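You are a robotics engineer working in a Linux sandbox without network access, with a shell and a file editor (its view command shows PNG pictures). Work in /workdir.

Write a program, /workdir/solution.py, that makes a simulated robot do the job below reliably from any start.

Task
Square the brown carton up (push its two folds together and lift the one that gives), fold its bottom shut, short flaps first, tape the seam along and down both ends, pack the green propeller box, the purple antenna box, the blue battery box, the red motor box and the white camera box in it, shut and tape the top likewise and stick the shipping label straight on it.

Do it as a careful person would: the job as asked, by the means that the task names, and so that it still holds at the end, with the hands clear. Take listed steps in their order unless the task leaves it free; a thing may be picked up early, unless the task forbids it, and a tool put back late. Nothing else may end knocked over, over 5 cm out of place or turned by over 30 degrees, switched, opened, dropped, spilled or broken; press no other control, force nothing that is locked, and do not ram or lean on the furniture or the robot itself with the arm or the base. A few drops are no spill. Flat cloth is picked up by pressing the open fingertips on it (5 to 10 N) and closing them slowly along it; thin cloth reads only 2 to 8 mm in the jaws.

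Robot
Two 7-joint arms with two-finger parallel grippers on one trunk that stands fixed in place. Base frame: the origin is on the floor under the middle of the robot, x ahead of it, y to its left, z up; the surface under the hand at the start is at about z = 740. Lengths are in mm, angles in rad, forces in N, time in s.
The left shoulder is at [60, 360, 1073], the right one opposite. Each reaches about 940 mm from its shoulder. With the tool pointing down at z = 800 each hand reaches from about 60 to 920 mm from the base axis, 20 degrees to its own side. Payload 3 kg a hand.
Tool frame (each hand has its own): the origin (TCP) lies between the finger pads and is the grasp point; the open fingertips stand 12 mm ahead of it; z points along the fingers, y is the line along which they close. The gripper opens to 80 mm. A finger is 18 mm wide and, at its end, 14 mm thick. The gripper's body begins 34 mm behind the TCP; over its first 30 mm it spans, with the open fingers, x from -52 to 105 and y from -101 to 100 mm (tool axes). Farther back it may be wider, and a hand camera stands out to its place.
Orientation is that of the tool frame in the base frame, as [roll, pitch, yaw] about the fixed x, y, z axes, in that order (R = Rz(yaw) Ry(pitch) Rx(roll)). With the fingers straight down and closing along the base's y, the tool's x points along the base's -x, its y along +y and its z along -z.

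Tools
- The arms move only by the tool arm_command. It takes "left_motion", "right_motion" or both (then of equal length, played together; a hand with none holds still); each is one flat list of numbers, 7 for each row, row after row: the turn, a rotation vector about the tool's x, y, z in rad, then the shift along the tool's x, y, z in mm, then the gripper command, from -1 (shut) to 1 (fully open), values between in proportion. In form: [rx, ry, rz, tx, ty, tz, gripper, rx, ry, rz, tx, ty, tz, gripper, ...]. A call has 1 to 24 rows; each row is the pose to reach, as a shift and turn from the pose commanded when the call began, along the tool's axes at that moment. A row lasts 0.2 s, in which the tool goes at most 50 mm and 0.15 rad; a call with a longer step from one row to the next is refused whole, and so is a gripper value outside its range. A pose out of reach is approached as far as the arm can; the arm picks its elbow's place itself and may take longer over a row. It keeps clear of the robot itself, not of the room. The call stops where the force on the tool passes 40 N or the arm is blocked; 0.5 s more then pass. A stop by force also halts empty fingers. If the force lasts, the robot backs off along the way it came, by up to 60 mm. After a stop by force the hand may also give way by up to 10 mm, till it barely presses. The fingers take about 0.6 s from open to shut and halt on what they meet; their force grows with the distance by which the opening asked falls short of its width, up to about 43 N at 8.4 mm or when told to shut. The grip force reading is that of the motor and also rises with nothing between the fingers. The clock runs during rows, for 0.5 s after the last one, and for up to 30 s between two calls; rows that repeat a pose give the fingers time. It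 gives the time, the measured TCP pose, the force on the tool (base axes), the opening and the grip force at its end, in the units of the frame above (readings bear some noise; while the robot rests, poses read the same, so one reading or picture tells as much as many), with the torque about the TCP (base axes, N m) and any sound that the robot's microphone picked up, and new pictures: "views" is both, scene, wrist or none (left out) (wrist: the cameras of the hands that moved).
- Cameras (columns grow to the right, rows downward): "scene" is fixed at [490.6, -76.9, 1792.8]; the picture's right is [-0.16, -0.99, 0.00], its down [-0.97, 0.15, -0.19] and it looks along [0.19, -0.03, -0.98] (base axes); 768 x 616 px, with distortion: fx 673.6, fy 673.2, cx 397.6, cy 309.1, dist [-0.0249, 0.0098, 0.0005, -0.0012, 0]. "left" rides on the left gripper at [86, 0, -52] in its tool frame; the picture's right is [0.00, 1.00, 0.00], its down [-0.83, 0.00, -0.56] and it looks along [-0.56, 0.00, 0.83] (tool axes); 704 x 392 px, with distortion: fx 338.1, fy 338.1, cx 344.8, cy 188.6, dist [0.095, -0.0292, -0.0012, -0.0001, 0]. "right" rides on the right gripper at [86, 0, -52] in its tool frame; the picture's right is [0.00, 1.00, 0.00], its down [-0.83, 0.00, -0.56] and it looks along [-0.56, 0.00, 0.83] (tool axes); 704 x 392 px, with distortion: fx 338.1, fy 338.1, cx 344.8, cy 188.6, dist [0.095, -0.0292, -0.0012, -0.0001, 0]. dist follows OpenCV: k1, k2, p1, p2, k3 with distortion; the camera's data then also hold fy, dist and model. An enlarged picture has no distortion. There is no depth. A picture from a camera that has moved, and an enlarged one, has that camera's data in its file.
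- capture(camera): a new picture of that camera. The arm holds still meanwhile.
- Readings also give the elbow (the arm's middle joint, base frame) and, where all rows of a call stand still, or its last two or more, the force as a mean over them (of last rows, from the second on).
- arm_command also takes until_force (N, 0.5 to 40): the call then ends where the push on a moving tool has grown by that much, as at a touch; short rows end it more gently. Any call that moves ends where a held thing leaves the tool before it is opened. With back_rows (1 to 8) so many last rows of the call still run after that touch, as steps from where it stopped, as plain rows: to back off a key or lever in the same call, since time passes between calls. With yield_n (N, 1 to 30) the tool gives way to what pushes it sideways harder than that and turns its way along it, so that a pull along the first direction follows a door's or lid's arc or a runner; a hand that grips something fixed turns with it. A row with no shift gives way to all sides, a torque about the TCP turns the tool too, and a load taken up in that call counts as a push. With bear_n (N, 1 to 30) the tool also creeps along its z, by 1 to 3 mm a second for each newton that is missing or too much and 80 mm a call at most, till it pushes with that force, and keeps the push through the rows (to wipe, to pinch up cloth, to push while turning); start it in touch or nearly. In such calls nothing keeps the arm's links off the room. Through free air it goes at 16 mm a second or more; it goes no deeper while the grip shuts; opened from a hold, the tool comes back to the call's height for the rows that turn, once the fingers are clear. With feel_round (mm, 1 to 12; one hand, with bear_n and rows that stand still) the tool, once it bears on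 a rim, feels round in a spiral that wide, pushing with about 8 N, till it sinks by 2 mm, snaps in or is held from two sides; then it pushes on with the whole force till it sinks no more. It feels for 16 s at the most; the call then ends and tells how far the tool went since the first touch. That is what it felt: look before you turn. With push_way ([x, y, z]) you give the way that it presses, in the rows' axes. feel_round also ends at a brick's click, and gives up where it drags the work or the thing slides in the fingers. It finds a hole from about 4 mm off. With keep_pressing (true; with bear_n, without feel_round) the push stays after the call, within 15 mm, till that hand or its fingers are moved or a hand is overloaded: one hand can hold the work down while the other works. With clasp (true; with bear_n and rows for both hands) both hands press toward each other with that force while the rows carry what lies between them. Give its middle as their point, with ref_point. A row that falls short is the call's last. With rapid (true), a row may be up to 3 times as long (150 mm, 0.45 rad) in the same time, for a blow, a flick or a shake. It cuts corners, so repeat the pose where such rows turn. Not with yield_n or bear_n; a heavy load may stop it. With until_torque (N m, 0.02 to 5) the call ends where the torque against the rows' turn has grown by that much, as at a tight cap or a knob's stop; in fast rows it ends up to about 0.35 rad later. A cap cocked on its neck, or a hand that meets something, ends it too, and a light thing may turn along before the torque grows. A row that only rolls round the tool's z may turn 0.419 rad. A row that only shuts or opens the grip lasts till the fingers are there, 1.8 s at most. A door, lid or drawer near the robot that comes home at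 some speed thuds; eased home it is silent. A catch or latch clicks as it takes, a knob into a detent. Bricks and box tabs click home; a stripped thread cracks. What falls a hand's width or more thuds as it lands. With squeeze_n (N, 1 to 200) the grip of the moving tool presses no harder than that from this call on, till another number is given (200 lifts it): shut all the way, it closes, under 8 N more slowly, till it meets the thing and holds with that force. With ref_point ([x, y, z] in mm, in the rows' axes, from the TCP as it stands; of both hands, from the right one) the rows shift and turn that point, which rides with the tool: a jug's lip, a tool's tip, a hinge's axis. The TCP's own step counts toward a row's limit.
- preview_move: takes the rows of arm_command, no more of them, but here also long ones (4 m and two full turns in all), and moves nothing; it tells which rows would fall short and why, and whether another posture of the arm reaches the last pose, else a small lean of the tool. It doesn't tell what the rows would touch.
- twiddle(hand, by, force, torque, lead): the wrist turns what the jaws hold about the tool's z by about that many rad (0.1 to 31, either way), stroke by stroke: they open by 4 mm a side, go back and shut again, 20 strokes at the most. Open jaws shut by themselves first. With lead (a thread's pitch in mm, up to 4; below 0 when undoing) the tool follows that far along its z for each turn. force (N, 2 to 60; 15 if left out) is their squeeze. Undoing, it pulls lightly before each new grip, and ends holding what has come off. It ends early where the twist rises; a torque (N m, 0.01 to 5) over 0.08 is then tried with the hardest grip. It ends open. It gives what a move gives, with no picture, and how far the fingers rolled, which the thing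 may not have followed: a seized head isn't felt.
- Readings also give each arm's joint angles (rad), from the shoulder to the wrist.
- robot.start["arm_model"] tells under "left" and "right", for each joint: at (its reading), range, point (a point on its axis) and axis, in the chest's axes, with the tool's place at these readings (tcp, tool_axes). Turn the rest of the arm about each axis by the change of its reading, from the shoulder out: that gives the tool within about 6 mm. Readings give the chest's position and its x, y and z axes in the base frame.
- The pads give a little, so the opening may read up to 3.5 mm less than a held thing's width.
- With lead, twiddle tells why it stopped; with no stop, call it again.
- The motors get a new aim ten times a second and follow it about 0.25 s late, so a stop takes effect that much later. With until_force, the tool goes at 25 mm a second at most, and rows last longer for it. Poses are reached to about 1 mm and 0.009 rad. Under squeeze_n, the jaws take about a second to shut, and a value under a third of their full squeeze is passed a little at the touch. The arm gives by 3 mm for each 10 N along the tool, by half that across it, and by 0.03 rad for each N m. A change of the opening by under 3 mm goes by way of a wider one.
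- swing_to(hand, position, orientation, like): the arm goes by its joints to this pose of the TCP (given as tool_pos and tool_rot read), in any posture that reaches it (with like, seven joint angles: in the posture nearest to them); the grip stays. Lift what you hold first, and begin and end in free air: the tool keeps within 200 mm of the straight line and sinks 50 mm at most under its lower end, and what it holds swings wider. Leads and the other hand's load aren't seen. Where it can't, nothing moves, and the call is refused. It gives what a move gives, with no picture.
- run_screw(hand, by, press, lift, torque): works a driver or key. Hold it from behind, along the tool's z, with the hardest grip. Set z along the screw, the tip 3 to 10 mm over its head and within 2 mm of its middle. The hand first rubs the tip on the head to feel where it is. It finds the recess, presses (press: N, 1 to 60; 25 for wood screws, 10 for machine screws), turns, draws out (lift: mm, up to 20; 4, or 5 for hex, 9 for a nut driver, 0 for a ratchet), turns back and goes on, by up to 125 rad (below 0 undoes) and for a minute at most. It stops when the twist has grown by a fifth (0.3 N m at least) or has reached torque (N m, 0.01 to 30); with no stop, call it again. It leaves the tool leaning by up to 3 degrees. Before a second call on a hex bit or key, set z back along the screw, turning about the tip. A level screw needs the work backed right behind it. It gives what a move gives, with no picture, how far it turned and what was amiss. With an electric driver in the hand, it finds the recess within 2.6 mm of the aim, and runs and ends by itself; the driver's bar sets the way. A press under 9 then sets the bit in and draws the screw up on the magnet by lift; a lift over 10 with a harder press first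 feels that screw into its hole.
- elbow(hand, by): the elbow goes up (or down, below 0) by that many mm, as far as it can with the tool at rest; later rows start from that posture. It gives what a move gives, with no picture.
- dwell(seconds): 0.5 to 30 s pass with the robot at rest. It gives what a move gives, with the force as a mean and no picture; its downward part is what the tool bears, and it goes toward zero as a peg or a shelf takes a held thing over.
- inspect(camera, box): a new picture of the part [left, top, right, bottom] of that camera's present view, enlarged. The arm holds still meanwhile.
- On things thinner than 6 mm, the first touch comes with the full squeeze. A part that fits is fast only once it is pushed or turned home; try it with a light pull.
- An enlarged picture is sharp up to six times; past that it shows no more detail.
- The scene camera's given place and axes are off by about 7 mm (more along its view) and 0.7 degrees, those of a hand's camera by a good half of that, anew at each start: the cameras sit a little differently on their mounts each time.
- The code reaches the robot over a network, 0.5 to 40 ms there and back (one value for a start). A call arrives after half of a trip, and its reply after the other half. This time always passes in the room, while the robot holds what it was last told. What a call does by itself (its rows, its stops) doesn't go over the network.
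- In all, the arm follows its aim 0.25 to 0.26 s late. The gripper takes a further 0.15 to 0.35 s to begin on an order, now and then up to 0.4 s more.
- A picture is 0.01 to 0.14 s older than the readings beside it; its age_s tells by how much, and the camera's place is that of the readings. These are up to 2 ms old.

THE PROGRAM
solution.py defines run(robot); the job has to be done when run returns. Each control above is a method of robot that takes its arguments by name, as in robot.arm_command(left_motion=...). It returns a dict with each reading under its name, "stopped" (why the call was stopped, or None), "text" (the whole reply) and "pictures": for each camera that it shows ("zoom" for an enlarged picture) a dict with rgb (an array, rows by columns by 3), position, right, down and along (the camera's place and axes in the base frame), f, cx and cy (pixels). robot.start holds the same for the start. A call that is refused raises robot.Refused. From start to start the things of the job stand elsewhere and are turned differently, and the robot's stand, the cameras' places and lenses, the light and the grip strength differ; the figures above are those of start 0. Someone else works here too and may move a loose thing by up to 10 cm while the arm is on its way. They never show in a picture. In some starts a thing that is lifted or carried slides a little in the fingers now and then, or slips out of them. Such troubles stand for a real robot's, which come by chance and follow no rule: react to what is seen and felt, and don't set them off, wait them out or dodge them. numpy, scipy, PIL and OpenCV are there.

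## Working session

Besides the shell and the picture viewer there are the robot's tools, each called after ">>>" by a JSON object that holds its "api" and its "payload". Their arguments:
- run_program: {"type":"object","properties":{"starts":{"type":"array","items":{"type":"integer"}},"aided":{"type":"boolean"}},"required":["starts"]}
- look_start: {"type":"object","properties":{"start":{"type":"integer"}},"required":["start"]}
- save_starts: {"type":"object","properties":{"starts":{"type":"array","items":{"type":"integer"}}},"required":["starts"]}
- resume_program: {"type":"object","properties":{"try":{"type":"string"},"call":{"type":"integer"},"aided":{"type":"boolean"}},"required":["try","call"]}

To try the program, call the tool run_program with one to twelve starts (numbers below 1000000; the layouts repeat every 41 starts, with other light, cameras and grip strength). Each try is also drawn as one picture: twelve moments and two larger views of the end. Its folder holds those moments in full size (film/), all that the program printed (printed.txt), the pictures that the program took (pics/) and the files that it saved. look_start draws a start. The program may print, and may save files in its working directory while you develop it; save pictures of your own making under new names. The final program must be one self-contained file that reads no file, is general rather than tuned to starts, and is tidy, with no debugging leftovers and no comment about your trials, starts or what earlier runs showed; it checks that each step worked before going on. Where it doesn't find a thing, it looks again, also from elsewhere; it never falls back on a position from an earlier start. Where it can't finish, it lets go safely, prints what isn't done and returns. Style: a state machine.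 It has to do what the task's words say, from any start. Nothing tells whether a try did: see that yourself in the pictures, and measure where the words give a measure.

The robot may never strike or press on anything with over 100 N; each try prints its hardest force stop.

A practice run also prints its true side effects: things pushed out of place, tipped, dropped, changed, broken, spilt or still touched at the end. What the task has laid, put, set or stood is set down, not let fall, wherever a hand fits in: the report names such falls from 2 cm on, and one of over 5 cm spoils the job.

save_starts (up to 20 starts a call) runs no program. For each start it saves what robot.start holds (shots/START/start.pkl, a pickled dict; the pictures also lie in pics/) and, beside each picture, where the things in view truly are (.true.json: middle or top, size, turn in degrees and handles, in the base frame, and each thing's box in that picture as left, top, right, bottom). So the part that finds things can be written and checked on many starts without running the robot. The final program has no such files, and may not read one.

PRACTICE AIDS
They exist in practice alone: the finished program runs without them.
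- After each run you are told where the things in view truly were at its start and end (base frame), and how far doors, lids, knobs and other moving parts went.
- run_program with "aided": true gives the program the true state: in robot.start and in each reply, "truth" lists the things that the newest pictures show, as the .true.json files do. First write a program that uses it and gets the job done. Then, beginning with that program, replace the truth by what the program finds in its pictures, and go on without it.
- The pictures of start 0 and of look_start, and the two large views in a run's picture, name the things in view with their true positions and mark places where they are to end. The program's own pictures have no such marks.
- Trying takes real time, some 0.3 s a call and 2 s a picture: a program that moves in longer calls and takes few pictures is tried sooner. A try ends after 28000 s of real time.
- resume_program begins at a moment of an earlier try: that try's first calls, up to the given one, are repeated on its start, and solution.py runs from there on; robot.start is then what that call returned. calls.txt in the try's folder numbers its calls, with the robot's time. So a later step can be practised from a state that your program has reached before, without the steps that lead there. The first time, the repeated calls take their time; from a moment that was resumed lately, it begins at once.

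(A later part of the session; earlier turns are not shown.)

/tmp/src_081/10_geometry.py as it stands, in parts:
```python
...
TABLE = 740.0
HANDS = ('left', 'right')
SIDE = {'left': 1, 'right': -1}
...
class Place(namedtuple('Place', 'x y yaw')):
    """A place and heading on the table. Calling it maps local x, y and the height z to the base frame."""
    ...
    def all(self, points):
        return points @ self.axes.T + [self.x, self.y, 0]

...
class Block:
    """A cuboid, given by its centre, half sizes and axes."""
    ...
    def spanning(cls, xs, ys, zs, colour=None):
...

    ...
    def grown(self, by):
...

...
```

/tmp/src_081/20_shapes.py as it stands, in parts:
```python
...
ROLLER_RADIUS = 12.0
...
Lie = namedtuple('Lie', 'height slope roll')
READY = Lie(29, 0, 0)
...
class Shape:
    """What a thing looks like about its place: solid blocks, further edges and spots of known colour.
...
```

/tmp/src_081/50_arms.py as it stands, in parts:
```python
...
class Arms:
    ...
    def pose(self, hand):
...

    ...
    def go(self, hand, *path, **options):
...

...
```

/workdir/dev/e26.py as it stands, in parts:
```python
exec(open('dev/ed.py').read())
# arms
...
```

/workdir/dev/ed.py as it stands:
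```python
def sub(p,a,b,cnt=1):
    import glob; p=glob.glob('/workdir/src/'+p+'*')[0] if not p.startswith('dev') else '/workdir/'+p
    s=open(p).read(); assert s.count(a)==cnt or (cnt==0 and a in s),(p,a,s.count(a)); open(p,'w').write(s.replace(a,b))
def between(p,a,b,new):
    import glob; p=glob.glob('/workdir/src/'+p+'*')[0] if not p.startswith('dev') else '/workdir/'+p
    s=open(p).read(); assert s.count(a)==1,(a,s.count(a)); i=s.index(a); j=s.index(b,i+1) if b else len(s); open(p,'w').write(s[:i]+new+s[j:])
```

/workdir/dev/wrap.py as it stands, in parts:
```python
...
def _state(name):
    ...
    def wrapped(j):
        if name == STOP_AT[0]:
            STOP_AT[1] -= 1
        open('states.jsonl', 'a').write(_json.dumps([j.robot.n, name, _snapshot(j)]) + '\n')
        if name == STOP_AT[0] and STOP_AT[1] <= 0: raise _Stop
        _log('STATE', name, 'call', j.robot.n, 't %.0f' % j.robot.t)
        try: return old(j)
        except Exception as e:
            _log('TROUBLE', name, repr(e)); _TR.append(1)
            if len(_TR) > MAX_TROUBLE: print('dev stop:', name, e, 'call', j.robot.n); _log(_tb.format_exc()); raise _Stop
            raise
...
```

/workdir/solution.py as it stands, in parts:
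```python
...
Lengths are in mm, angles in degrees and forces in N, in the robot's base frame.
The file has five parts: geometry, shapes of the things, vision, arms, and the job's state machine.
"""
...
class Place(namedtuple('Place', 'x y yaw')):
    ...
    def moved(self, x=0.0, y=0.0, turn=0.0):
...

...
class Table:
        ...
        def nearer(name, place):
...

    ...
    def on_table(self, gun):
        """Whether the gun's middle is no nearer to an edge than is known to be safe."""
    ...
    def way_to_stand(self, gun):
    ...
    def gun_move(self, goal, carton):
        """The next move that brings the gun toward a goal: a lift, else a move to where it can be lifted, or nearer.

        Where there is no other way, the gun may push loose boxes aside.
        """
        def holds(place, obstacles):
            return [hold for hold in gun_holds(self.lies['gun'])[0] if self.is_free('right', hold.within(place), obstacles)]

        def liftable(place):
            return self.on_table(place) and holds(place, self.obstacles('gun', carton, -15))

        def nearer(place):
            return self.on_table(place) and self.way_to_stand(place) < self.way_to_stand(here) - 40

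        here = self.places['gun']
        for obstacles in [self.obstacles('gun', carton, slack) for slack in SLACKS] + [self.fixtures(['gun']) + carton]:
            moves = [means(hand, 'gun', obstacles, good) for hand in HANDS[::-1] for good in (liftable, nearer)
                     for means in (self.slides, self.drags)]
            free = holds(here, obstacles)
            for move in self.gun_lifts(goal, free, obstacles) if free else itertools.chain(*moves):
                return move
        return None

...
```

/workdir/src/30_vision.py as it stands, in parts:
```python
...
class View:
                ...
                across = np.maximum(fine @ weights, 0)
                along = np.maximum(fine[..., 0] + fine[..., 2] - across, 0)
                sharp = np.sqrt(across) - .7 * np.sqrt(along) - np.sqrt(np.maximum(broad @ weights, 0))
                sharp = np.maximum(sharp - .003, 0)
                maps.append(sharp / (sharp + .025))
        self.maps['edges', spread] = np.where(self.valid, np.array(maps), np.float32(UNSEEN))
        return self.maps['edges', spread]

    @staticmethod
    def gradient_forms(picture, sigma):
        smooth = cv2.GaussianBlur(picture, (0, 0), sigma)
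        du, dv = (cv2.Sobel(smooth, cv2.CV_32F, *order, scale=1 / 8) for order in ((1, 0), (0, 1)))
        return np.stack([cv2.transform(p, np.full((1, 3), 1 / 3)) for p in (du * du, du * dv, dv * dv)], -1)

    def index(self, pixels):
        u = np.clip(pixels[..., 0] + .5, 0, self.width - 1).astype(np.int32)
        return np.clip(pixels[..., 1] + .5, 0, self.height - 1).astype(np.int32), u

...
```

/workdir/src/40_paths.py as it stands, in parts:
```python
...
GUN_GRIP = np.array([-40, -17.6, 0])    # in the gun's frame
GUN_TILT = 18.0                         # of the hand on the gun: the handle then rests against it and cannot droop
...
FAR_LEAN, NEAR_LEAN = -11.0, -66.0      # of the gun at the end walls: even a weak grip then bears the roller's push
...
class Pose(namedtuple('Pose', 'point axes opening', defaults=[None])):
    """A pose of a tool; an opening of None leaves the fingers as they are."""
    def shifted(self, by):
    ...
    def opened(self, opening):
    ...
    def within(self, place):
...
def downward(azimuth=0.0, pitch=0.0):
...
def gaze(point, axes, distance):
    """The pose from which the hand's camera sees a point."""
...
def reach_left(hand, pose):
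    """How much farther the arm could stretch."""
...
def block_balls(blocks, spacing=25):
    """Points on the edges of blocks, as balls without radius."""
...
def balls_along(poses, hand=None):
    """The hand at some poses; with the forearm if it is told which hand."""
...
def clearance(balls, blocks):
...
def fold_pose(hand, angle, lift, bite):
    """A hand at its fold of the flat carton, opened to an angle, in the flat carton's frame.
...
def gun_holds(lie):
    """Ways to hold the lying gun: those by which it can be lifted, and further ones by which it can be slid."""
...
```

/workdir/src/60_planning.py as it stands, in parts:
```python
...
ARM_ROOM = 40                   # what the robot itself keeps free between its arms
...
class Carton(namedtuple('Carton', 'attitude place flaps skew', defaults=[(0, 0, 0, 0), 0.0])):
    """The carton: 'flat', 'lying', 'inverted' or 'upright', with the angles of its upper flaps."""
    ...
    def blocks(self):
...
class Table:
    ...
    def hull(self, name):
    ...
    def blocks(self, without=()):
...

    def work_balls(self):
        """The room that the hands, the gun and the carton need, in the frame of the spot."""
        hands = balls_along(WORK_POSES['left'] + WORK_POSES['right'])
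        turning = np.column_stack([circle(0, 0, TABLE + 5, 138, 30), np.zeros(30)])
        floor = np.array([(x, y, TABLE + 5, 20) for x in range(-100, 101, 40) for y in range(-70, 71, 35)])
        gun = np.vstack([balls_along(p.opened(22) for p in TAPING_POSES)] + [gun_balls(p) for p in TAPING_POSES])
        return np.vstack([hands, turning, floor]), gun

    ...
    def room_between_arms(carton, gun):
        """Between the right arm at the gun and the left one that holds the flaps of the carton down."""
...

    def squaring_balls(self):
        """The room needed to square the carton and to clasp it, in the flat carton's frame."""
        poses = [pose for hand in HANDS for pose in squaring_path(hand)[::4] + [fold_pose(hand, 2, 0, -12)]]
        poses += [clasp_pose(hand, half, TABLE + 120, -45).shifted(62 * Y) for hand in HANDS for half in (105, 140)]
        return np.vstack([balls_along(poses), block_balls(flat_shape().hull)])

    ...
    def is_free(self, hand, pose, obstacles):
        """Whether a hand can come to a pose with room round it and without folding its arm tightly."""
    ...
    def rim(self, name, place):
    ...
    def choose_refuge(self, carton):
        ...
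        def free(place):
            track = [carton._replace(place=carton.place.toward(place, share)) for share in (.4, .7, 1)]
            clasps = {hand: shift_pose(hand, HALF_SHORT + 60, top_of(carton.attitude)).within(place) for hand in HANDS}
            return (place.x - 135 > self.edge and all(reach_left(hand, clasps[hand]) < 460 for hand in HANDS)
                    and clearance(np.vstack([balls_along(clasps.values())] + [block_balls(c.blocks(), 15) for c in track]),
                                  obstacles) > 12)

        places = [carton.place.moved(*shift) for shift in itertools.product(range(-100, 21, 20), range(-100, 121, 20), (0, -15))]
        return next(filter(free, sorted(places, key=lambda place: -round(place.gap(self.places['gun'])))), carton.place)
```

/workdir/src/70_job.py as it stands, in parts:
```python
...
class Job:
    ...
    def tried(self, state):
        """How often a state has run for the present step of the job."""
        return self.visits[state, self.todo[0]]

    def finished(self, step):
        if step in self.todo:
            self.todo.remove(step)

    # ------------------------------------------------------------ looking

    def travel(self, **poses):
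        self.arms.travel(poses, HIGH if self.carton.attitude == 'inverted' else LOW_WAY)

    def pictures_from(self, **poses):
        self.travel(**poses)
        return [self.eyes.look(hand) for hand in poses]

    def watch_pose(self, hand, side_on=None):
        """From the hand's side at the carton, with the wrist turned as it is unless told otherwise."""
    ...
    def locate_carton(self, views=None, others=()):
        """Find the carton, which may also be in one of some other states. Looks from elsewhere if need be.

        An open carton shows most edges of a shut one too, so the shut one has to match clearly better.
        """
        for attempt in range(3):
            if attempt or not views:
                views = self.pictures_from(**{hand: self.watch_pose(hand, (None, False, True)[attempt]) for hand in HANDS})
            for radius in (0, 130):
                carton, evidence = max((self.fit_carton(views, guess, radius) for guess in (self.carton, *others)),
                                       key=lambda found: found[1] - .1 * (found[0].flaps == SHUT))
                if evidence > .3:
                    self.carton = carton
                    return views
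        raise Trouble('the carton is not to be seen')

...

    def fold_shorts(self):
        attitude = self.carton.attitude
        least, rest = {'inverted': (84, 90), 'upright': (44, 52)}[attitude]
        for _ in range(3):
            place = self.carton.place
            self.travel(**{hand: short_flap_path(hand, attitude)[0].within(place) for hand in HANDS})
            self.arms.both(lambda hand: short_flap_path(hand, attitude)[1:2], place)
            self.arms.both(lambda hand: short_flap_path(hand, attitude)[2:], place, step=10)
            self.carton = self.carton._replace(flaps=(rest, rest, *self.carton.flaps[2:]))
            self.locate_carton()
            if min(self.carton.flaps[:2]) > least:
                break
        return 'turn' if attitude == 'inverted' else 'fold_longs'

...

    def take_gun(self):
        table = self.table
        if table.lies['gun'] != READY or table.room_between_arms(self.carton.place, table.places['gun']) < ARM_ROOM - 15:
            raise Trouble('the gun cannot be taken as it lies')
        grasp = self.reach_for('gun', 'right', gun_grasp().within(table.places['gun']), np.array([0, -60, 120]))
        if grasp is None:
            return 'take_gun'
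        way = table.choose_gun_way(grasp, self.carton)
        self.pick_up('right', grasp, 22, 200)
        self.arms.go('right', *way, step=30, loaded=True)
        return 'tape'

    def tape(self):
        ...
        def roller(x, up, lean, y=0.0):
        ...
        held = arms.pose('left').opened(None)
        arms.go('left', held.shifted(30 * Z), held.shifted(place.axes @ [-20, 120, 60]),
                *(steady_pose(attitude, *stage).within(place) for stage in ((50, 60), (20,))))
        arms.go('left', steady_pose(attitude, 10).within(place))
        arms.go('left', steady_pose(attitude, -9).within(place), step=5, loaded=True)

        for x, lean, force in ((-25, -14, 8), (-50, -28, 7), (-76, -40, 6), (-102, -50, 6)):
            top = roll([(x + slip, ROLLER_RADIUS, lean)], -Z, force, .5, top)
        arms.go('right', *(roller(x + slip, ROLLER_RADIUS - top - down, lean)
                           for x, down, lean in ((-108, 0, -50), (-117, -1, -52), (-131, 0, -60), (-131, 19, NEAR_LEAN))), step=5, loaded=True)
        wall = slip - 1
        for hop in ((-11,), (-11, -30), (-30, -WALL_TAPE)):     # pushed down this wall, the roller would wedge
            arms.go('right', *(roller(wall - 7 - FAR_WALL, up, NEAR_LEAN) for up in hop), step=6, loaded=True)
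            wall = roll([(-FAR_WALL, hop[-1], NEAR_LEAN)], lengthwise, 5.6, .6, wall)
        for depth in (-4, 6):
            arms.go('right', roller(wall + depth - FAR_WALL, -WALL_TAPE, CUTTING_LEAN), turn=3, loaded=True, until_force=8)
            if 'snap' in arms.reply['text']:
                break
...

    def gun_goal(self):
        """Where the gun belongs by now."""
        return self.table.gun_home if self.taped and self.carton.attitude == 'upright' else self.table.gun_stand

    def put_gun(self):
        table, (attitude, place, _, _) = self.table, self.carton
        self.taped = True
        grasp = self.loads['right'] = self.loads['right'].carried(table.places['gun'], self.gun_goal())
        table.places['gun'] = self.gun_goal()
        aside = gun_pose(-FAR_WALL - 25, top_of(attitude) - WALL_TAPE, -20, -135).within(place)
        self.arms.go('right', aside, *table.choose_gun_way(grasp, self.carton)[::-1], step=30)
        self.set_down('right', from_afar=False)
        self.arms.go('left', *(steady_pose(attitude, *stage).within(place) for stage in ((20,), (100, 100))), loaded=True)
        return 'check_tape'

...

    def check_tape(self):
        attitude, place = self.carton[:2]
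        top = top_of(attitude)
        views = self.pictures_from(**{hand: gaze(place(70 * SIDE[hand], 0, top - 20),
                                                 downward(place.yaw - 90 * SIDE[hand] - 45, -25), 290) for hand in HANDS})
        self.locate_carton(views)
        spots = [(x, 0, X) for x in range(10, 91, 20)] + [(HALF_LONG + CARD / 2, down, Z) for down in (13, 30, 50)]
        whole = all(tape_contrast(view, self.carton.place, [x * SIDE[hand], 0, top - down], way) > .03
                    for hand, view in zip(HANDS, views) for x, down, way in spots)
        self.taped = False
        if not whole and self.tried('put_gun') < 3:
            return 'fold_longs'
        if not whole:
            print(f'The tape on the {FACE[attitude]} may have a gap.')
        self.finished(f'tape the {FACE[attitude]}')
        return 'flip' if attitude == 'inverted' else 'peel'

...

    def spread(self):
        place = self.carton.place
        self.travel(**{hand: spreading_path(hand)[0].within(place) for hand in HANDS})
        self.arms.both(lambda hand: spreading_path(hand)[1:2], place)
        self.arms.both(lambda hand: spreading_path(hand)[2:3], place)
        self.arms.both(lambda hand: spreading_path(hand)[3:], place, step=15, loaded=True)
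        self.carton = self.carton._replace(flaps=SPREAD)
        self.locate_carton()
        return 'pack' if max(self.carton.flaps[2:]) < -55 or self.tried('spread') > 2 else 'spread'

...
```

```bash
cd /workdir; export OMP_NUM_THREADS=1; python - <<'E'
exec(open('dev/ed.py').read())
sub('60',"""        def nearer(place):
            return self.on_table(place) and self.way_to_stand(place) < self.way_to_stand(here) - 40

        here = self.places['gun']
""","""        def nearer(by, place):
            return self.on_table(place) and self.way_to_stand(place) < self.way_to_stand(here) - by

        here = self.places['gun']
        goods = liftable, functools.partial(nearer, 120), functools.partial(nearer, 40)
""")
sub('60',"for good in (liftable, nearer)\n","for good in goods\n")
sub('10',"The file has five parts: geometry, shapes of the things, vision, arms, and the job's state machine.","The parts of the file: geometry, shapes of the things, vision, hand poses and paths, arms, planning, and the job's\nstate machine, whose states follow each other like this:\n\n    survey > clear > slide > square > stand\n    > fold_shorts > turn > fold_longs > take_gun > tape > put_gun > check_tape     (the bottom)\n    > flip > spread > pack\n    > fold_shorts > fold_longs > take_gun > tape > put_gun > check_tape            (the top)\n    > peel > stick > rub\n\nThe state assess looks how the carton lies after square, stand and flip; fetch_gun and give_way bring back a tape\ngun that has fallen or was moved.")
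E
python dev/build.py final; awk 'length>120{print FILENAME":"FNR": "$0}' src/*.py | cut -c5-; python - <<'E'
import ast,re
s=open('/workdir/solution.py').read(); t=ast.parse(s)
names=[n.name for n in ast.walk(t) if isinstance(n,(ast.FunctionDef,ast.ClassDef))]+[x.id for n in t.body if isinstance(n,ast.Assign) for g in n.targets for x in ast.walk(g) if isinstance(x,ast.Name)]
print([n for n in names if len(re.findall(r'\b'+n+r'\b',s))<2])
for f in ast.walk(t):
    if isinstance(f,ast.FunctionDef):
        used={x.id for x in ast.walk(f) if isinstance(x,ast.Name) and isinstance(x.ctx,ast.Load)}
        un=[a.arg for a in f.args.args if a.arg not in used]+[x.id for x in ast.walk(f) if isinstance(x,ast.Name) and isinstance(x.ctx,ast.Store) and x.id not in used and x.id!='_']
        if un: print(f.name,un)
E
```

```text
2514 lines
20_shapes.py:23:             *(Lie(height, slope, -90) for height, slope in ((49, 21), (58, 7), (66, -7), (74, -21), (81, -35), (87, -49)))]
20_shapes.py:118:     return Shape([face], spacing=12, hull=[face.grown(2), Block.spanning((100, 193), (-210, 210), (TABLE, TABLE + 200))])
30_vision.py:466:     """How much the hue round a point on the strip's line, which runs along a way, differs from the bare card's beside it."""
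30_vision.py:468:     strip, bare = (np.mean([view.tones_at(place.all(stretch + s * y * Y))[:2] for y in ys for s in (-1, 1)], axis=(0, 2))
40_paths.py:136:     """The forearm: its broad end stands off from the tool's axis toward the shoulder, and the rest rises to the elbow."""
40_paths.py:141:     return np.array([(*(wrist + offset), 60) for offset in (-85 * hinge, 0 * hinge, 85 * hinge, 90 * rising, 180 * rising)])
40_paths.py:307:     return Pose(origin + axes @ (GUN_GRIP - (12 if lie.roll else 0) * X), downward(0, -GUN_TILT - 1 - lie.slope), opening)
60_planning.py:108:             return min(self.room_between_arms(self.spot, place) - ARM_ROOM, clearance(self.rim('gun', place), obstacles) - 10,
60_planning.py:111:         places = [Place(home.x + x, home.y - y, yaw) for x in range(0, 151, 25) for y in (0, 20, 40) for yaw in (0, 12, 24)]
60_planning.py:270:         poses = [pose for pose in poses if self.is_free(hand, pose, obstacles + self.hull(name)[1:] * (pose.opening < 60))]
60_planning.py:272:         places = [Place(here.x + x, here.y + y, here.yaw + by) for x in range(-200, 151, 50) for y in range(-200, 51, 50)
60_planning.py:294:         shifts = itertools.product(range(-150, 101, 50), (0, 40, 80), (0, -20, 20, 160, 180)) if lie.roll else [(0, 0, 0)]
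60_planning.py:311:             return [hold for hold in gun_holds(self.lies['gun'])[0] if self.is_free('right', hold.within(place), obstacles)]
60_planning.py:337:                     and clearance(np.vstack([balls_along(clasps.values())] + [block_balls(c.blocks(), 15) for c in track]),
60_planning.py:340:         places = [carton.place.moved(*shift) for shift in itertools.product(range(-100, 21, 20), range(-100, 121, 20), (0, -15))]
70_job.py:83:         """Correct the carton's place by views taken in the midst of the work, if they show it well. Gives that place."""
70_job.py:96:                 views = self.pictures_from(**{hand: self.watch_pose(hand, (None, False, True)[attempt]) for hand in HANDS})
70_job.py:112:             fits = {lie: find_gun(views, lie, screens, table.places.get('red')) for lie in (GUN_LIES if last else [READY])}
70_job.py:151:         """Bring a hand near its pose at a thing and look again. Gives the corrected pose, or None if the thing has moved."""
70_job.py:345:         table.places['shirts'] = find_large(table.shape('shirts'), views['left'][:1], Place(700, 350, 0), 200, [0]).place
70_job.py:398:         self.locate_carton(self.pictures_from(**{hand: fold_pose(hand, 2, 0, -10).within(before).shifted(170 * Z).opened(80)
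70_job.py:406:         for hand, shifts in (('right', ((0, -30, 0), (0, -50, 20), (0, -100, 50))), ('left', ((0, 25, 0), (0, 60, 100)))):
70_job.py:416:             guesses = [Carton('flat', flat)] + [Carton('lying', flat.moved(0, 46), skew=skew) for skew in (-8, -25, -34)]
70_job.py:418:             guesses = [Carton('lying', self.squaring_place.moved(0, 46), skew=-8), Carton('inverted', spot.moved(turn=90))]
70_job.py:497:         arms.go('left', *(catching_pose(attitude, angle).within(place) for angle in range(0, 91, 10)), step=8, loaded=True)
70_job.py:509:         if table.lies['gun'] != READY or table.room_between_arms(self.carton.place, table.places['gun']) < ARM_ROOM - 15:
70_job.py:567:                            for x, down, lean in ((-108, 0, -50), (-117, -1, -52), (-131, 0, -60), (-131, 19, NEAR_LEAN))), step=5, loaded=True)
70_job.py:573:             arms.go('right', roller(wall + depth - FAR_WALL, -WALL_TAPE, CUTTING_LEAN), turn=3, loaded=True, until_force=8)
70_job.py:591:         self.arms.go('left', *(steady_pose(attitude, *stage).within(place) for stage in ((20,), (100, 100))), loaded=True)
70_job.py:623:                                                  downward(place.yaw - 90 * SIDE[hand] - 45, -25), 290) for hand in HANDS})
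70_job.py:708:         arms.go('left', *(pose.shifted(feeder.axes @ [x, 0, up]).opened(0) for x, up in ((5, 35), (-5, 70), (-20, 120))),
['__call__']
search ['row', 'row', 'row']
work_balls ['self']
squaring_balls ['self']
fit_carton ['self']
```

```bash
cd /workdir; export OMP_NUM_THREADS=1; python - <<'E'
exec(open('dev/ed.py').read())
sub('20',"""            *(Lie(height, slope, -90) for height, slope in ((49, 21), (58, 7), (66, -7), (74, -21), (81, -35), (87, -49)))]""",
"""            Lie(49, 21, -90), Lie(58, 7, -90), Lie(66, -7, -90),
            Lie(74, -21, -90), Lie(81, -35, -90), Lie(87, -49, -90)]""")
sub('20',"""    return Shape([face], spacing=12, hull=[face.grown(2), Block.spanning((100, 193), (-210, 210), (TABLE, TABLE + 200))])""",
"""    prop = Block.spanning((100, 193), (-210, 210), (TABLE, TABLE + 200))
    return Shape([face], spacing=12, hull=[face.grown(2), prop])""")
sub('30','''How much the hue round a point on the strip's line, which runs along a way, differs from the bare card's beside it.''','''How much the hue of the strip, which runs through a point along a way, differs from the bare card's beside it.''')
sub('30',"""for s in (-1, 1)], axis=(0, 2))
                   for ys in""","""for s in (-1, 1)],
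                           axis=(0, 2)) for ys in""")
sub('40',"The forearm: its broad end stands off from the tool's axis toward the shoulder, and the rest rises to the elbow.","The forearm: its broad end stands off from the tool's axis toward the shoulder; the rest rises to the elbow.")
sub('40',"""    return np.array([(*(wrist + offset), 60) for offset in (-85 * hinge, 0 * hinge, 85 * hinge, 90 * rising, 180 * rising)])""",
"""    offsets = -85 * hinge, 0 * hinge, 85 * hinge, 90 * rising, 180 * rising
    return np.array([(*(wrist + offset), 60) for offset in offsets])""")
sub('40',"""    return Pose(origin + axes @ (GUN_GRIP - (12 if lie.roll else 0) * X), downward(0, -GUN_TILT - 1 - lie.slope), opening)""",
"""    grip = GUN_GRIP - (12 if lie.roll else 0) * X
    return Pose(origin + axes @ grip, downward(0, -GUN_TILT - 1 - lie.slope), opening)""")
sub('60',"""- ARM_ROOM, clearance(self.rim('gun', place), obstacles) - 10,""","""- ARM_ROOM,
                       clearance(self.rim('gun', place), obstacles) - 10,""")
sub('60',"""yaw) for x in range(0, 151, 25) for y""","""yaw)
                  for x in range(0, 151, 25) for y""")
sub('60',"""        poses = [pose for pose in poses if self.is_free(hand, pose, obstacles + self.hull(name)[1:] * (pose.opening < 60))]""",
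"""        body = self.hull(name)[1:]      # fingers that are opened for the handle have to keep clear of it
        poses = [pose for pose in poses if self.is_free(hand, pose, obstacles + body * (pose.opening < 60))]""")
sub('60',"""here.yaw + by) for x in range(-200, 151, 50) for y in range(-200, 51, 50)
""","""here.yaw + by)
                  for x in range(-200, 151, 50) for y in range(-200, 51, 50)
""")
sub('60',"""(0, -20, 20, 160, 180)) if lie.roll else [(0, 0, 0)]
        for x, y, turn in sorted(shifts, key=np.linalg.norm):""","""(0, -20, 20, 160, 180))
        for x, y, turn in sorted(shifts, key=np.linalg.norm) if lie.roll else [(0, 0, 0)]:""")
sub('60',"""gun_holds(self.lies['gun'])[0] if self.is_free(""","""gun_holds(self.lies['gun'])[0]
                    if self.is_free(""")
sub('60',"""            return (place.x - 135 > self.edge and all(reach_left(hand, clasps[hand]) < 460 for hand in HANDS)
                    and clearance(np.vstack([balls_along(clasps.values())] + [block_balls(c.blocks(), 15) for c in track]),
                                  obstacles) > 12)

        places = [carton.place.moved(*shift) for shift in itertools.product(range(-100, 21, 20), range(-100, 121, 20), (0, -15))]
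""","""            balls = np.vstack([balls_along(clasps.values())] + [block_balls(c.blocks(), 15) for c in track])
            return (place.x - 135 > self.edge and all(reach_left(hand, clasps[hand]) < 460 for hand in HANDS)
                    and clearance(balls, obstacles) > 12)

        shifts = itertools.product(range(-100, 21, 20), range(-100, 121, 20), (0, -15))
        places = [carton.place.moved(*shift) for shift in shifts]
""")
sub('60',"    def work_balls(self):","    @staticmethod\n    def work_balls():")
sub('60',"    def squaring_balls(self):","    @staticmethod\n    def squaring_balls():")
sub('70',"Correct the carton's place by views taken in the midst of the work, if they show it well. Gives that place.","Correct the carton's place by views taken during the work, if they show it well. Gives that place.")
sub('70',"""        for attempt in range(3):
            if attempt or not views:
                views = self.pictures_from(**{hand: self.watch_pose(hand, (None, False, True)[attempt]) for hand in HANDS})""",
"""        for side_on in (None, False, True):
            if side_on is not None or not views:
                views = self.pictures_from(**{hand: self.watch_pose(hand, side_on) for hand in HANDS})""")
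sub('70',"""table.places.get('red')) for lie in""","""table.places.get('red'))
                    for lie in""")
sub('70',"Bring a hand near its pose at a thing and look again. Gives the corrected pose, or None if the thing has moved.","Bring a hand near its pose at a thing and look again. Gives the corrected pose, or None if it has moved.")
sub('70',"Place(700, 350, 0), 200, [0]).place","Place(700, 350, 0), 200,\n                                            [0]).place")
sub('70',"""        self.locate_carton(self.pictures_from(**{hand: fold_pose(hand, 2, 0, -10).within(before).shifted(170 * Z).opened(80)
                                                 for hand in HANDS}))""","""        above = {hand: fold_pose(hand, 2, 0, -10).within(before).shifted(170 * Z).opened(80) for hand in HANDS}
        self.locate_carton(self.pictures_from(**above))""")
sub('70',"""        for hand, shifts in (('right', ((0, -30, 0), (0, -50, 20), (0, -100, 50))), ('left', ((0, 25, 0), (0, 60, 100)))):""",
"""        leaving = {'right': ((0, -30, 0), (0, -50, 20), (0, -100, 50)), 'left': ((0, 25, 0), (0, 60, 100))}
        for hand, shifts in leaving.items():""")
sub('70',"""            guesses = [Carton('flat', flat)] + [Carton('lying', flat.moved(0, 46), skew=skew) for skew in (-8, -25, -34)]""",
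"""            guesses = [Carton('flat', flat),
                       *(Carton('lying', flat.moved(0, 46), skew=skew) for skew in (-8, -25, -34))]""")
sub('70',"""skew=-8), Carton('inverted', spot.moved(turn=90))]""","""skew=-8),
                       Carton('inverted', spot.moved(turn=90))]""")
sub('70',"""for angle in range(0, 91, 10)), step=8, loaded=True)""","""for angle in range(0, 91, 10)),
                step=8, loaded=True)""")
sub('70',"""        if table.lies['gun'] != READY or table.room_between_arms(self.carton.place, table.places['gun']) < ARM_ROOM - 15:""",
"""        room = table.room_between_arms(self.carton.place, table.places['gun'])
        if table.lies['gun'] != READY or room < ARM_ROOM - 15:""")
sub('70',"""        arms.go('right', *(roller(x + slip, ROLLER_RADIUS - top - down, lean)
                           for x, down, lean in ((-108, 0, -50), (-117, -1, -52), (-131, 0, -60), (-131, 19, NEAR_LEAN))), step=5, loaded=True)""",
"""        arms.go('right', *(roller(x + slip, ROLLER_RADIUS - top - down, lean) for x, down, lean in (
            (-108, 0, -50), (-117, -1, -52), (-131, 0, -60), (-131, 19, NEAR_LEAN))), step=5, loaded=True)""")
sub('70',"CUTTING_LEAN), turn=3, loaded=True, until_force=8)","CUTTING_LEAN),\n                    turn=3, loaded=True, until_force=8)")
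sub('70',"for stage in ((20,), (100, 100))), loaded=True)","for stage in ((20,), (100, 100))),\n                     loaded=True)")
sub('70',"""        views = self.pictures_from(**{hand: gaze(place(70 * SIDE[hand], 0, top - 20),
                                                 downward(place.yaw - 90 * SIDE[hand] - 45, -25), 290) for hand in HANDS})""",
"""        views = self.pictures_from(**{
            hand: gaze(place(70 * SIDE[hand], 0, top - 20), downward(place.yaw - 90 * SIDE[hand] - 45, -25), 290)
            for hand in HANDS})""")
sub('70',"""        arms.go('left', *(pose.shifted(feeder.axes @ [x, 0, up]).opened(0) for x, up in ((5, 35), (-5, 70), (-20, 120))),
                step=6, loaded=True)""","""        arms.go('left', *(pose.shifted(feeder.axes @ [x, 0, up]).opened(0)
                          for x, up in ((5, 35), (-5, 70), (-20, 120))), step=6, loaded=True)""")
sub('70',"    def fold_shorts(self):\n","    def fold_shorts(self):\n        \"\"\"Fold both short flaps in till they are seen to stay bent.\"\"\"\n")
sub('70',"    def take_gun(self):\n","    def take_gun(self):\n        \"\"\"Pick the tape gun up and carry it low to the carton.\"\"\"\n")
sub('70',"    def put_gun(self):\n","    def put_gun(self):\n        \"\"\"Lay the tape gun back, and take the left hand off the carton.\"\"\"\n")
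sub('70',"    def check_tape(self):\n","    def check_tape(self):\n        \"\"\"See that the strip covers the seam and goes down both ends; if not, another one is laid.\"\"\"\n")
sub('70',"    def spread(self):\n","    def spread(self):\n        \"\"\"Bend the long top flaps outward, to make room for the hand.\"\"\"\n")
g='''    def gun_goal(self):
        """Where the gun belongs by now."""
        return self.table.gun_home if self.taped and self.carton.attitude == 'upright' else self.table.gun_stand

'''
sub('70',g,'')
sub('70',"    # ------------------------------------------------------------ looking\n",g+"    # ------------------------------------------------------------ looking\n")
E
awk 'length>120{print FILENAME":"FNR": "$0}' src/*.py; sed -i "s/; _log(_tb.format_exc()); raise _Stop/; raise _Stop/" dev/wrap.py; timeout 200 python dev/gm.py 0:50 | grep -c "high\|low"; timeout 100 python dev/mv.py 3 16 | cut -c1-100; python dev/build.py
```

```text
50
3 6s green:l[689,-13,-33]->[355,150,-90] purple:l[620,94,8]->[630,100,45] blue:l[452,-12,232]->[405,
16 5s blue:l[649,18,9]->[405,165,0] red:l[588,163,257]->[555,165,225] white:l[529,68,-14]->[330,90,-
2663 lines
```

```bash
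cd /workdir; ls; wc -l src/* solution.py; ls runs | tail -30
```

```text
dev
log.txt
pics
runs
shots
solution.py
src
start0
   152 src/10_geometry.py
   147 src/20_shapes.py
   533 src/30_vision.py
   402 src/40_paths.py
   183 src/50_arms.py
   349 src/60_planning.py
   771 src/70_job.py
  2663 solution.py
  5200 total
080_start85
080_start87
080_start90
080_start95
080_start98
080_start99
081_start208
081_start212
081_start213
081_start218
081_start220
081_start223
081_start226
081_start230
081_start238
081_start240
081_start243
081_start245
082_start124
082_start125
082_start127
082_start128
082_start132
082_start134
082_start137
082_start139
082_start142
082_start143
082_start147
082_start152
```

```bash
cd /workdir; python dev/build.py; python -c "import ast;ast.parse(open('solution.py').read())"; cat dev/wrap.py | head -130
```

```text
2663 lines


# ======== development logging (not part of the final program)
import re as _re, json as _json, time as _time, hashlib as _hl, traceback as _tb, sys as _sys
from numpy import array, float32, float64
_LOG = open('log.txt', 'w')
def _log(*a): print(*a, file=_LOG, flush=True)
def _r(v, n=1): return np.round(np.array(v, float), n).tolist()
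class _Robot:
    def __init__(s, robot):
        s._r, s.start, s.Refused, s.n, s.t, s.truth = robot, robot.start, robot.Refused, FIRST_CALL, 0, {}
    def __getattr__(s, name):
        def call(**kw):
            r = getattr(s._r, name)(**kw); s.n += 1; s.t = r.get('time', s.t)
            f = _sys._getframe(1); st = []
            while f and f.f_code.co_name != 'run':
                st.append('%s:%d' % (f.f_code.co_name, f.f_lineno)); f = f.f_back
            st = [x for x in st[::-1] if not x.startswith(('move:', 'go:', '_', '<', 'wrapped'))]
            t = '%d t%.0f %s %s' % (s.n, s.t, name if name != 'arm_command' else '', '>'.join(st))
            if name == 'capture':
                tr = r.get('truth') or []
                s.truth.update({x['name'].replace('brown carton', 'c'): x for x in tr})
                open('truth.jsonl', 'a').write(_json.dumps([s.n, kw['camera'], tr, s.job_state()]) + '\n')
                t += ' ' + kw['camera']
            else:
                for h in HANDS:
                    if h + '_motion' in kw or kw.get('hand') == h:
                        t += ' | %s %s F%s o%.1f q%s' % (h[0].upper(), _r(r[h + '_tool_pos']), _r(r[h + '_contact_force']), r[h + '_opening'], _r(r[h + '_joint angles'], 2))
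                    elif np.linalg.norm(r[h + '_contact_force']) > 3.5: t += ' | (%s F%s)' % (h[0], _r(r[h + '_contact_force'], 0))
                odd = [l for l in r['text'].split('\n') if l.strip() and not _re.match(r'(time|left_|right_|chest|truth|stopped|\w+ joints allow|stops so far)', l)]
                if odd: t += ' TEXT ' + ' // '.join(odd).replace('out of reach, approached as far as the arm can', 'OOR')[:330]
                if r.get('stopped'): t += ' STOP ' + r['stopped'][:110]
                if r.get('sound'): t += ' SOUND ' + str(r['sound'])
            _log(t)
            return r
        return call
    def job_state(s):
        j = s.job
        return {'mounts': {h: [m.tolist() for m in v] for h, v in j.eyes.mounts.items()}, 'wood': {h: v.tolist() for h, v in j.eyes.wood.items()},
                'carton': j.carton and [j.carton.attitude, list(j.carton.place), list(j.carton.flaps), j.carton.skew], 'open': {h: j.arms.opening(h) for h in HANDS}}
def _true_carton(T):
    try:
        v = T['c']; out = 'true y%.0f t%s ' % (v['yaw'], v.get('tilt'))
        w = [np.array(T[k]['centre']) for k in ('c left wall', 'c right wall') if k in T]
        if len(w) == 2: out += 'mid%s ' % _r((w[0] + w[1])[:2] / 2)
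        return out + ' '.join('%s=%g' % (''.join(x[0] for x in n.split()[1:]), v['now']) for n, v in sorted(T.items()) if 'now' in v and abs(v['now']) > 3)
    except KeyError: return ''
def _wrap(cls, name, after):
    old = getattr(cls, name)
    def wrapped(self, *a, **k):
        t0 = _time.process_time(); r = old(self, *a, **k); after(self, a, r, _time.process_time() - t0); return r
    setattr(cls, name, wrapped)
def _fc(j, a, r, t):
    _log('     fit', r[0].attitude, _r(r[0].place), _r(r[0].flaps, 0), 'skew %.1f ev %.2f rad %d cpu %.1f' % (r[0].skew, r[1], a[2], t)); j._ev = max(getattr(j, '_ev', 0), r[1])
_wrap(Job, 'fit_carton', _fc)
def _lc(j, a, r, t):
    c = j.carton; _log('   FIT', c.attitude[:3], _r(c.place), *([] if c.attitude == 'flat' else [[int(x) for x in c.flaps], 'sk%.0f' % c.skew]), 'ev %.2f cpu %.0f' % (j._ev, t), _true_carton(j.robot.truth)); j._ev = 0
_wrap(Job, 'locate_carton', _lc)
def _rec(j, a, r, t):
    n = a[0]; tr = [v for k, v in j.robot.truth.items() if k.startswith({'gun': 'red tape', 'feeder': 'shipping', 'red': 'red motor'}.get(n, n))]
    p = j.table.places.get(n); e = [999]
    if r and tr: e = [*(p.xy - tr[0]['centre'][:2]), wrap(p.yaw - tr[0]['yaw'], 90)]
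    _log('     rec' if max(np.abs(e)) < 4 else '   REC', n, r, _r(p or []), *([j.table.lies[n].roll] if n == 'gun' else []), 'err', _r(e), 'cpu %.1f' % t, 'true', tr and (tr[0]['centre'], tr[0]['yaw'] + 90 * (n != 'gun'), tr[0].get('tilt')))
_wrap(Job, 'recognise', _rec)
_wrap(Table, 'rearrangement', lambda j, a, r, t: _log('   MOVE', r.name, r.hand, r.way, _r(r.start.point), _r(r.place), 'cpu %.1f' % t))
_wrap(Table, 'gun_move', lambda j, a, r, t: _log('   MOVE none', j.lies['gun'].roll, _r(j.places['gun'], 0)) if r is None else _log('   MOVE', r.name, j.lies['gun'].roll, _r(j.places['gun'], 0), r.hand, r.way, _r(r.start.point), _r(r.place), 'cpu %.1f' % t))
_wrap(Table, 'choose_squaring_place', lambda j, a, r, t: _log('   PLAN edge', j.edge, 'spot', _r(j.spot), 'sq', _r(r), 'home', _r(j.gun_home), 'stand', _r(j.gun_stand), {k: _r(j.places[k], 0) for k in ('board', 'shirts')}))
_wrap(Eyes, 'trim', lambda j, a, r, t: _log('     MOUNT', a[0], _r(np.degrees(Rotation.from_matrix(j.mounts[a[0]][0]).as_rotvec()), 2), _r(j.mounts[a[0]][1])))
_wrap(Eyes, 'mount', lambda j, a, r, t: _log('     MOUNT0' if r else '   MOUNT0', a[0], r, _r(np.degrees(Rotation.from_matrix(j.mounts[a[0]][0]).as_rotvec()), 2), _r(j.mounts[a[0]][1])))
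def _wrapf(name, fmt):
    old = globals()[name]
    def wrapped(*a, **k):
        r = old(*a, **k); s = fmt(a, r)
        if s: _log('    ' if name == 'sure' else '  ', name, s)
        return r
    globals()[name] = wrapped
_wrapf('sure', lambda a, r: a[0] and '%s e%.2f c%.2f s%.2f' % (_r(a[0].place), a[0].edges, a[0].colour, a[0].seen))
_wrapf('tape_contrast', lambda a, r: '%.2f' % r)
_wrapf('area_inside', lambda a, r: r and '%s %d' % (a[1], r))
def _snapshot(j):
    with np.printoptions(threshold=10 ** 9, precision=6, linewidth=10 ** 9):
        return repr({'job': {k: getattr(j, k) for k in ('carton', 'squaring_place', 'route', 'loads', 'clasping', 'todo', 'look_alike', 'taped')}, 'eyes': {'mounts': j.eyes.mounts, 'wood': j.eyes.wood},
                     'table': {k: getattr(j.table, k) for k in ('edge', 'lies', 'places', 'spot', 'gun_home', 'gun_stand')}, 'arms': {'aim': j.arms.aim}})
class _Stop(BaseException): pass
def _state(name):
    old = getattr(Job, name)
    def wrapped(j):
        if name == STOP_AT[0]:
            STOP_AT[1] -= 1
        open('states.jsonl', 'a').write(_json.dumps([j.robot.n, name, _snapshot(j)]) + '\n')
        if name == STOP_AT[0] and STOP_AT[1] <= 0: raise _Stop
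        _log('STATE', name, 'call', j.robot.n, 't %.0f' % j.robot.t)
        try: return old(j)
        except Exception as e:
            _log('TROUBLE', name, repr(e)); _TR.append(1)
            if len(_TR) > MAX_TROUBLE: print('dev stop:', name, e, 'call', j.robot.n); raise _Stop
            raise
    setattr(Job, name, wrapped)
_TR = []
for _n in [n for n in vars(Job)][list(vars(Job)).index('survey'):]:
    if callable(vars(Job)[_n]) and not _n.startswith('_'): _state(_n)
def run(robot):
    global SAVED, FIRST_CALL
    if SAVED:
        SAVED = min(SAVED, key=lambda x: abs(x[3] - robot.start['time'])); FIRST_CALL = SAVED[0]
        for h in HANDS: robot.start.setdefault('pictures', {})[h] = robot.capture(camera=h)['pictures'][h]
        FIRST_CALL += 2
    r = _Robot(robot); j = r.job = Job(r)
    if SAVED:
        d = eval(SAVED[2])
        for k, o in (('job', j), ('eyes', j.eyes), ('table', j.table), ('arms', j.arms)): vars(o).update(d[k])
        j.table.lies.update(d['table'].get('sizes', {})); j.table.gun_home = j.table.gun_home or j.table.places['gun']
        if j.table.gun_stand is None: j.table.choose_gun_stand()
    try: j.run(*SAVED[1:2])
    except _Stop: pass
    except Exception: _log(_tb.format_exc()); print(_tb.format_exc()[-600:])
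    print('end t %.0f calls %d' % (r.t, r.n))
```

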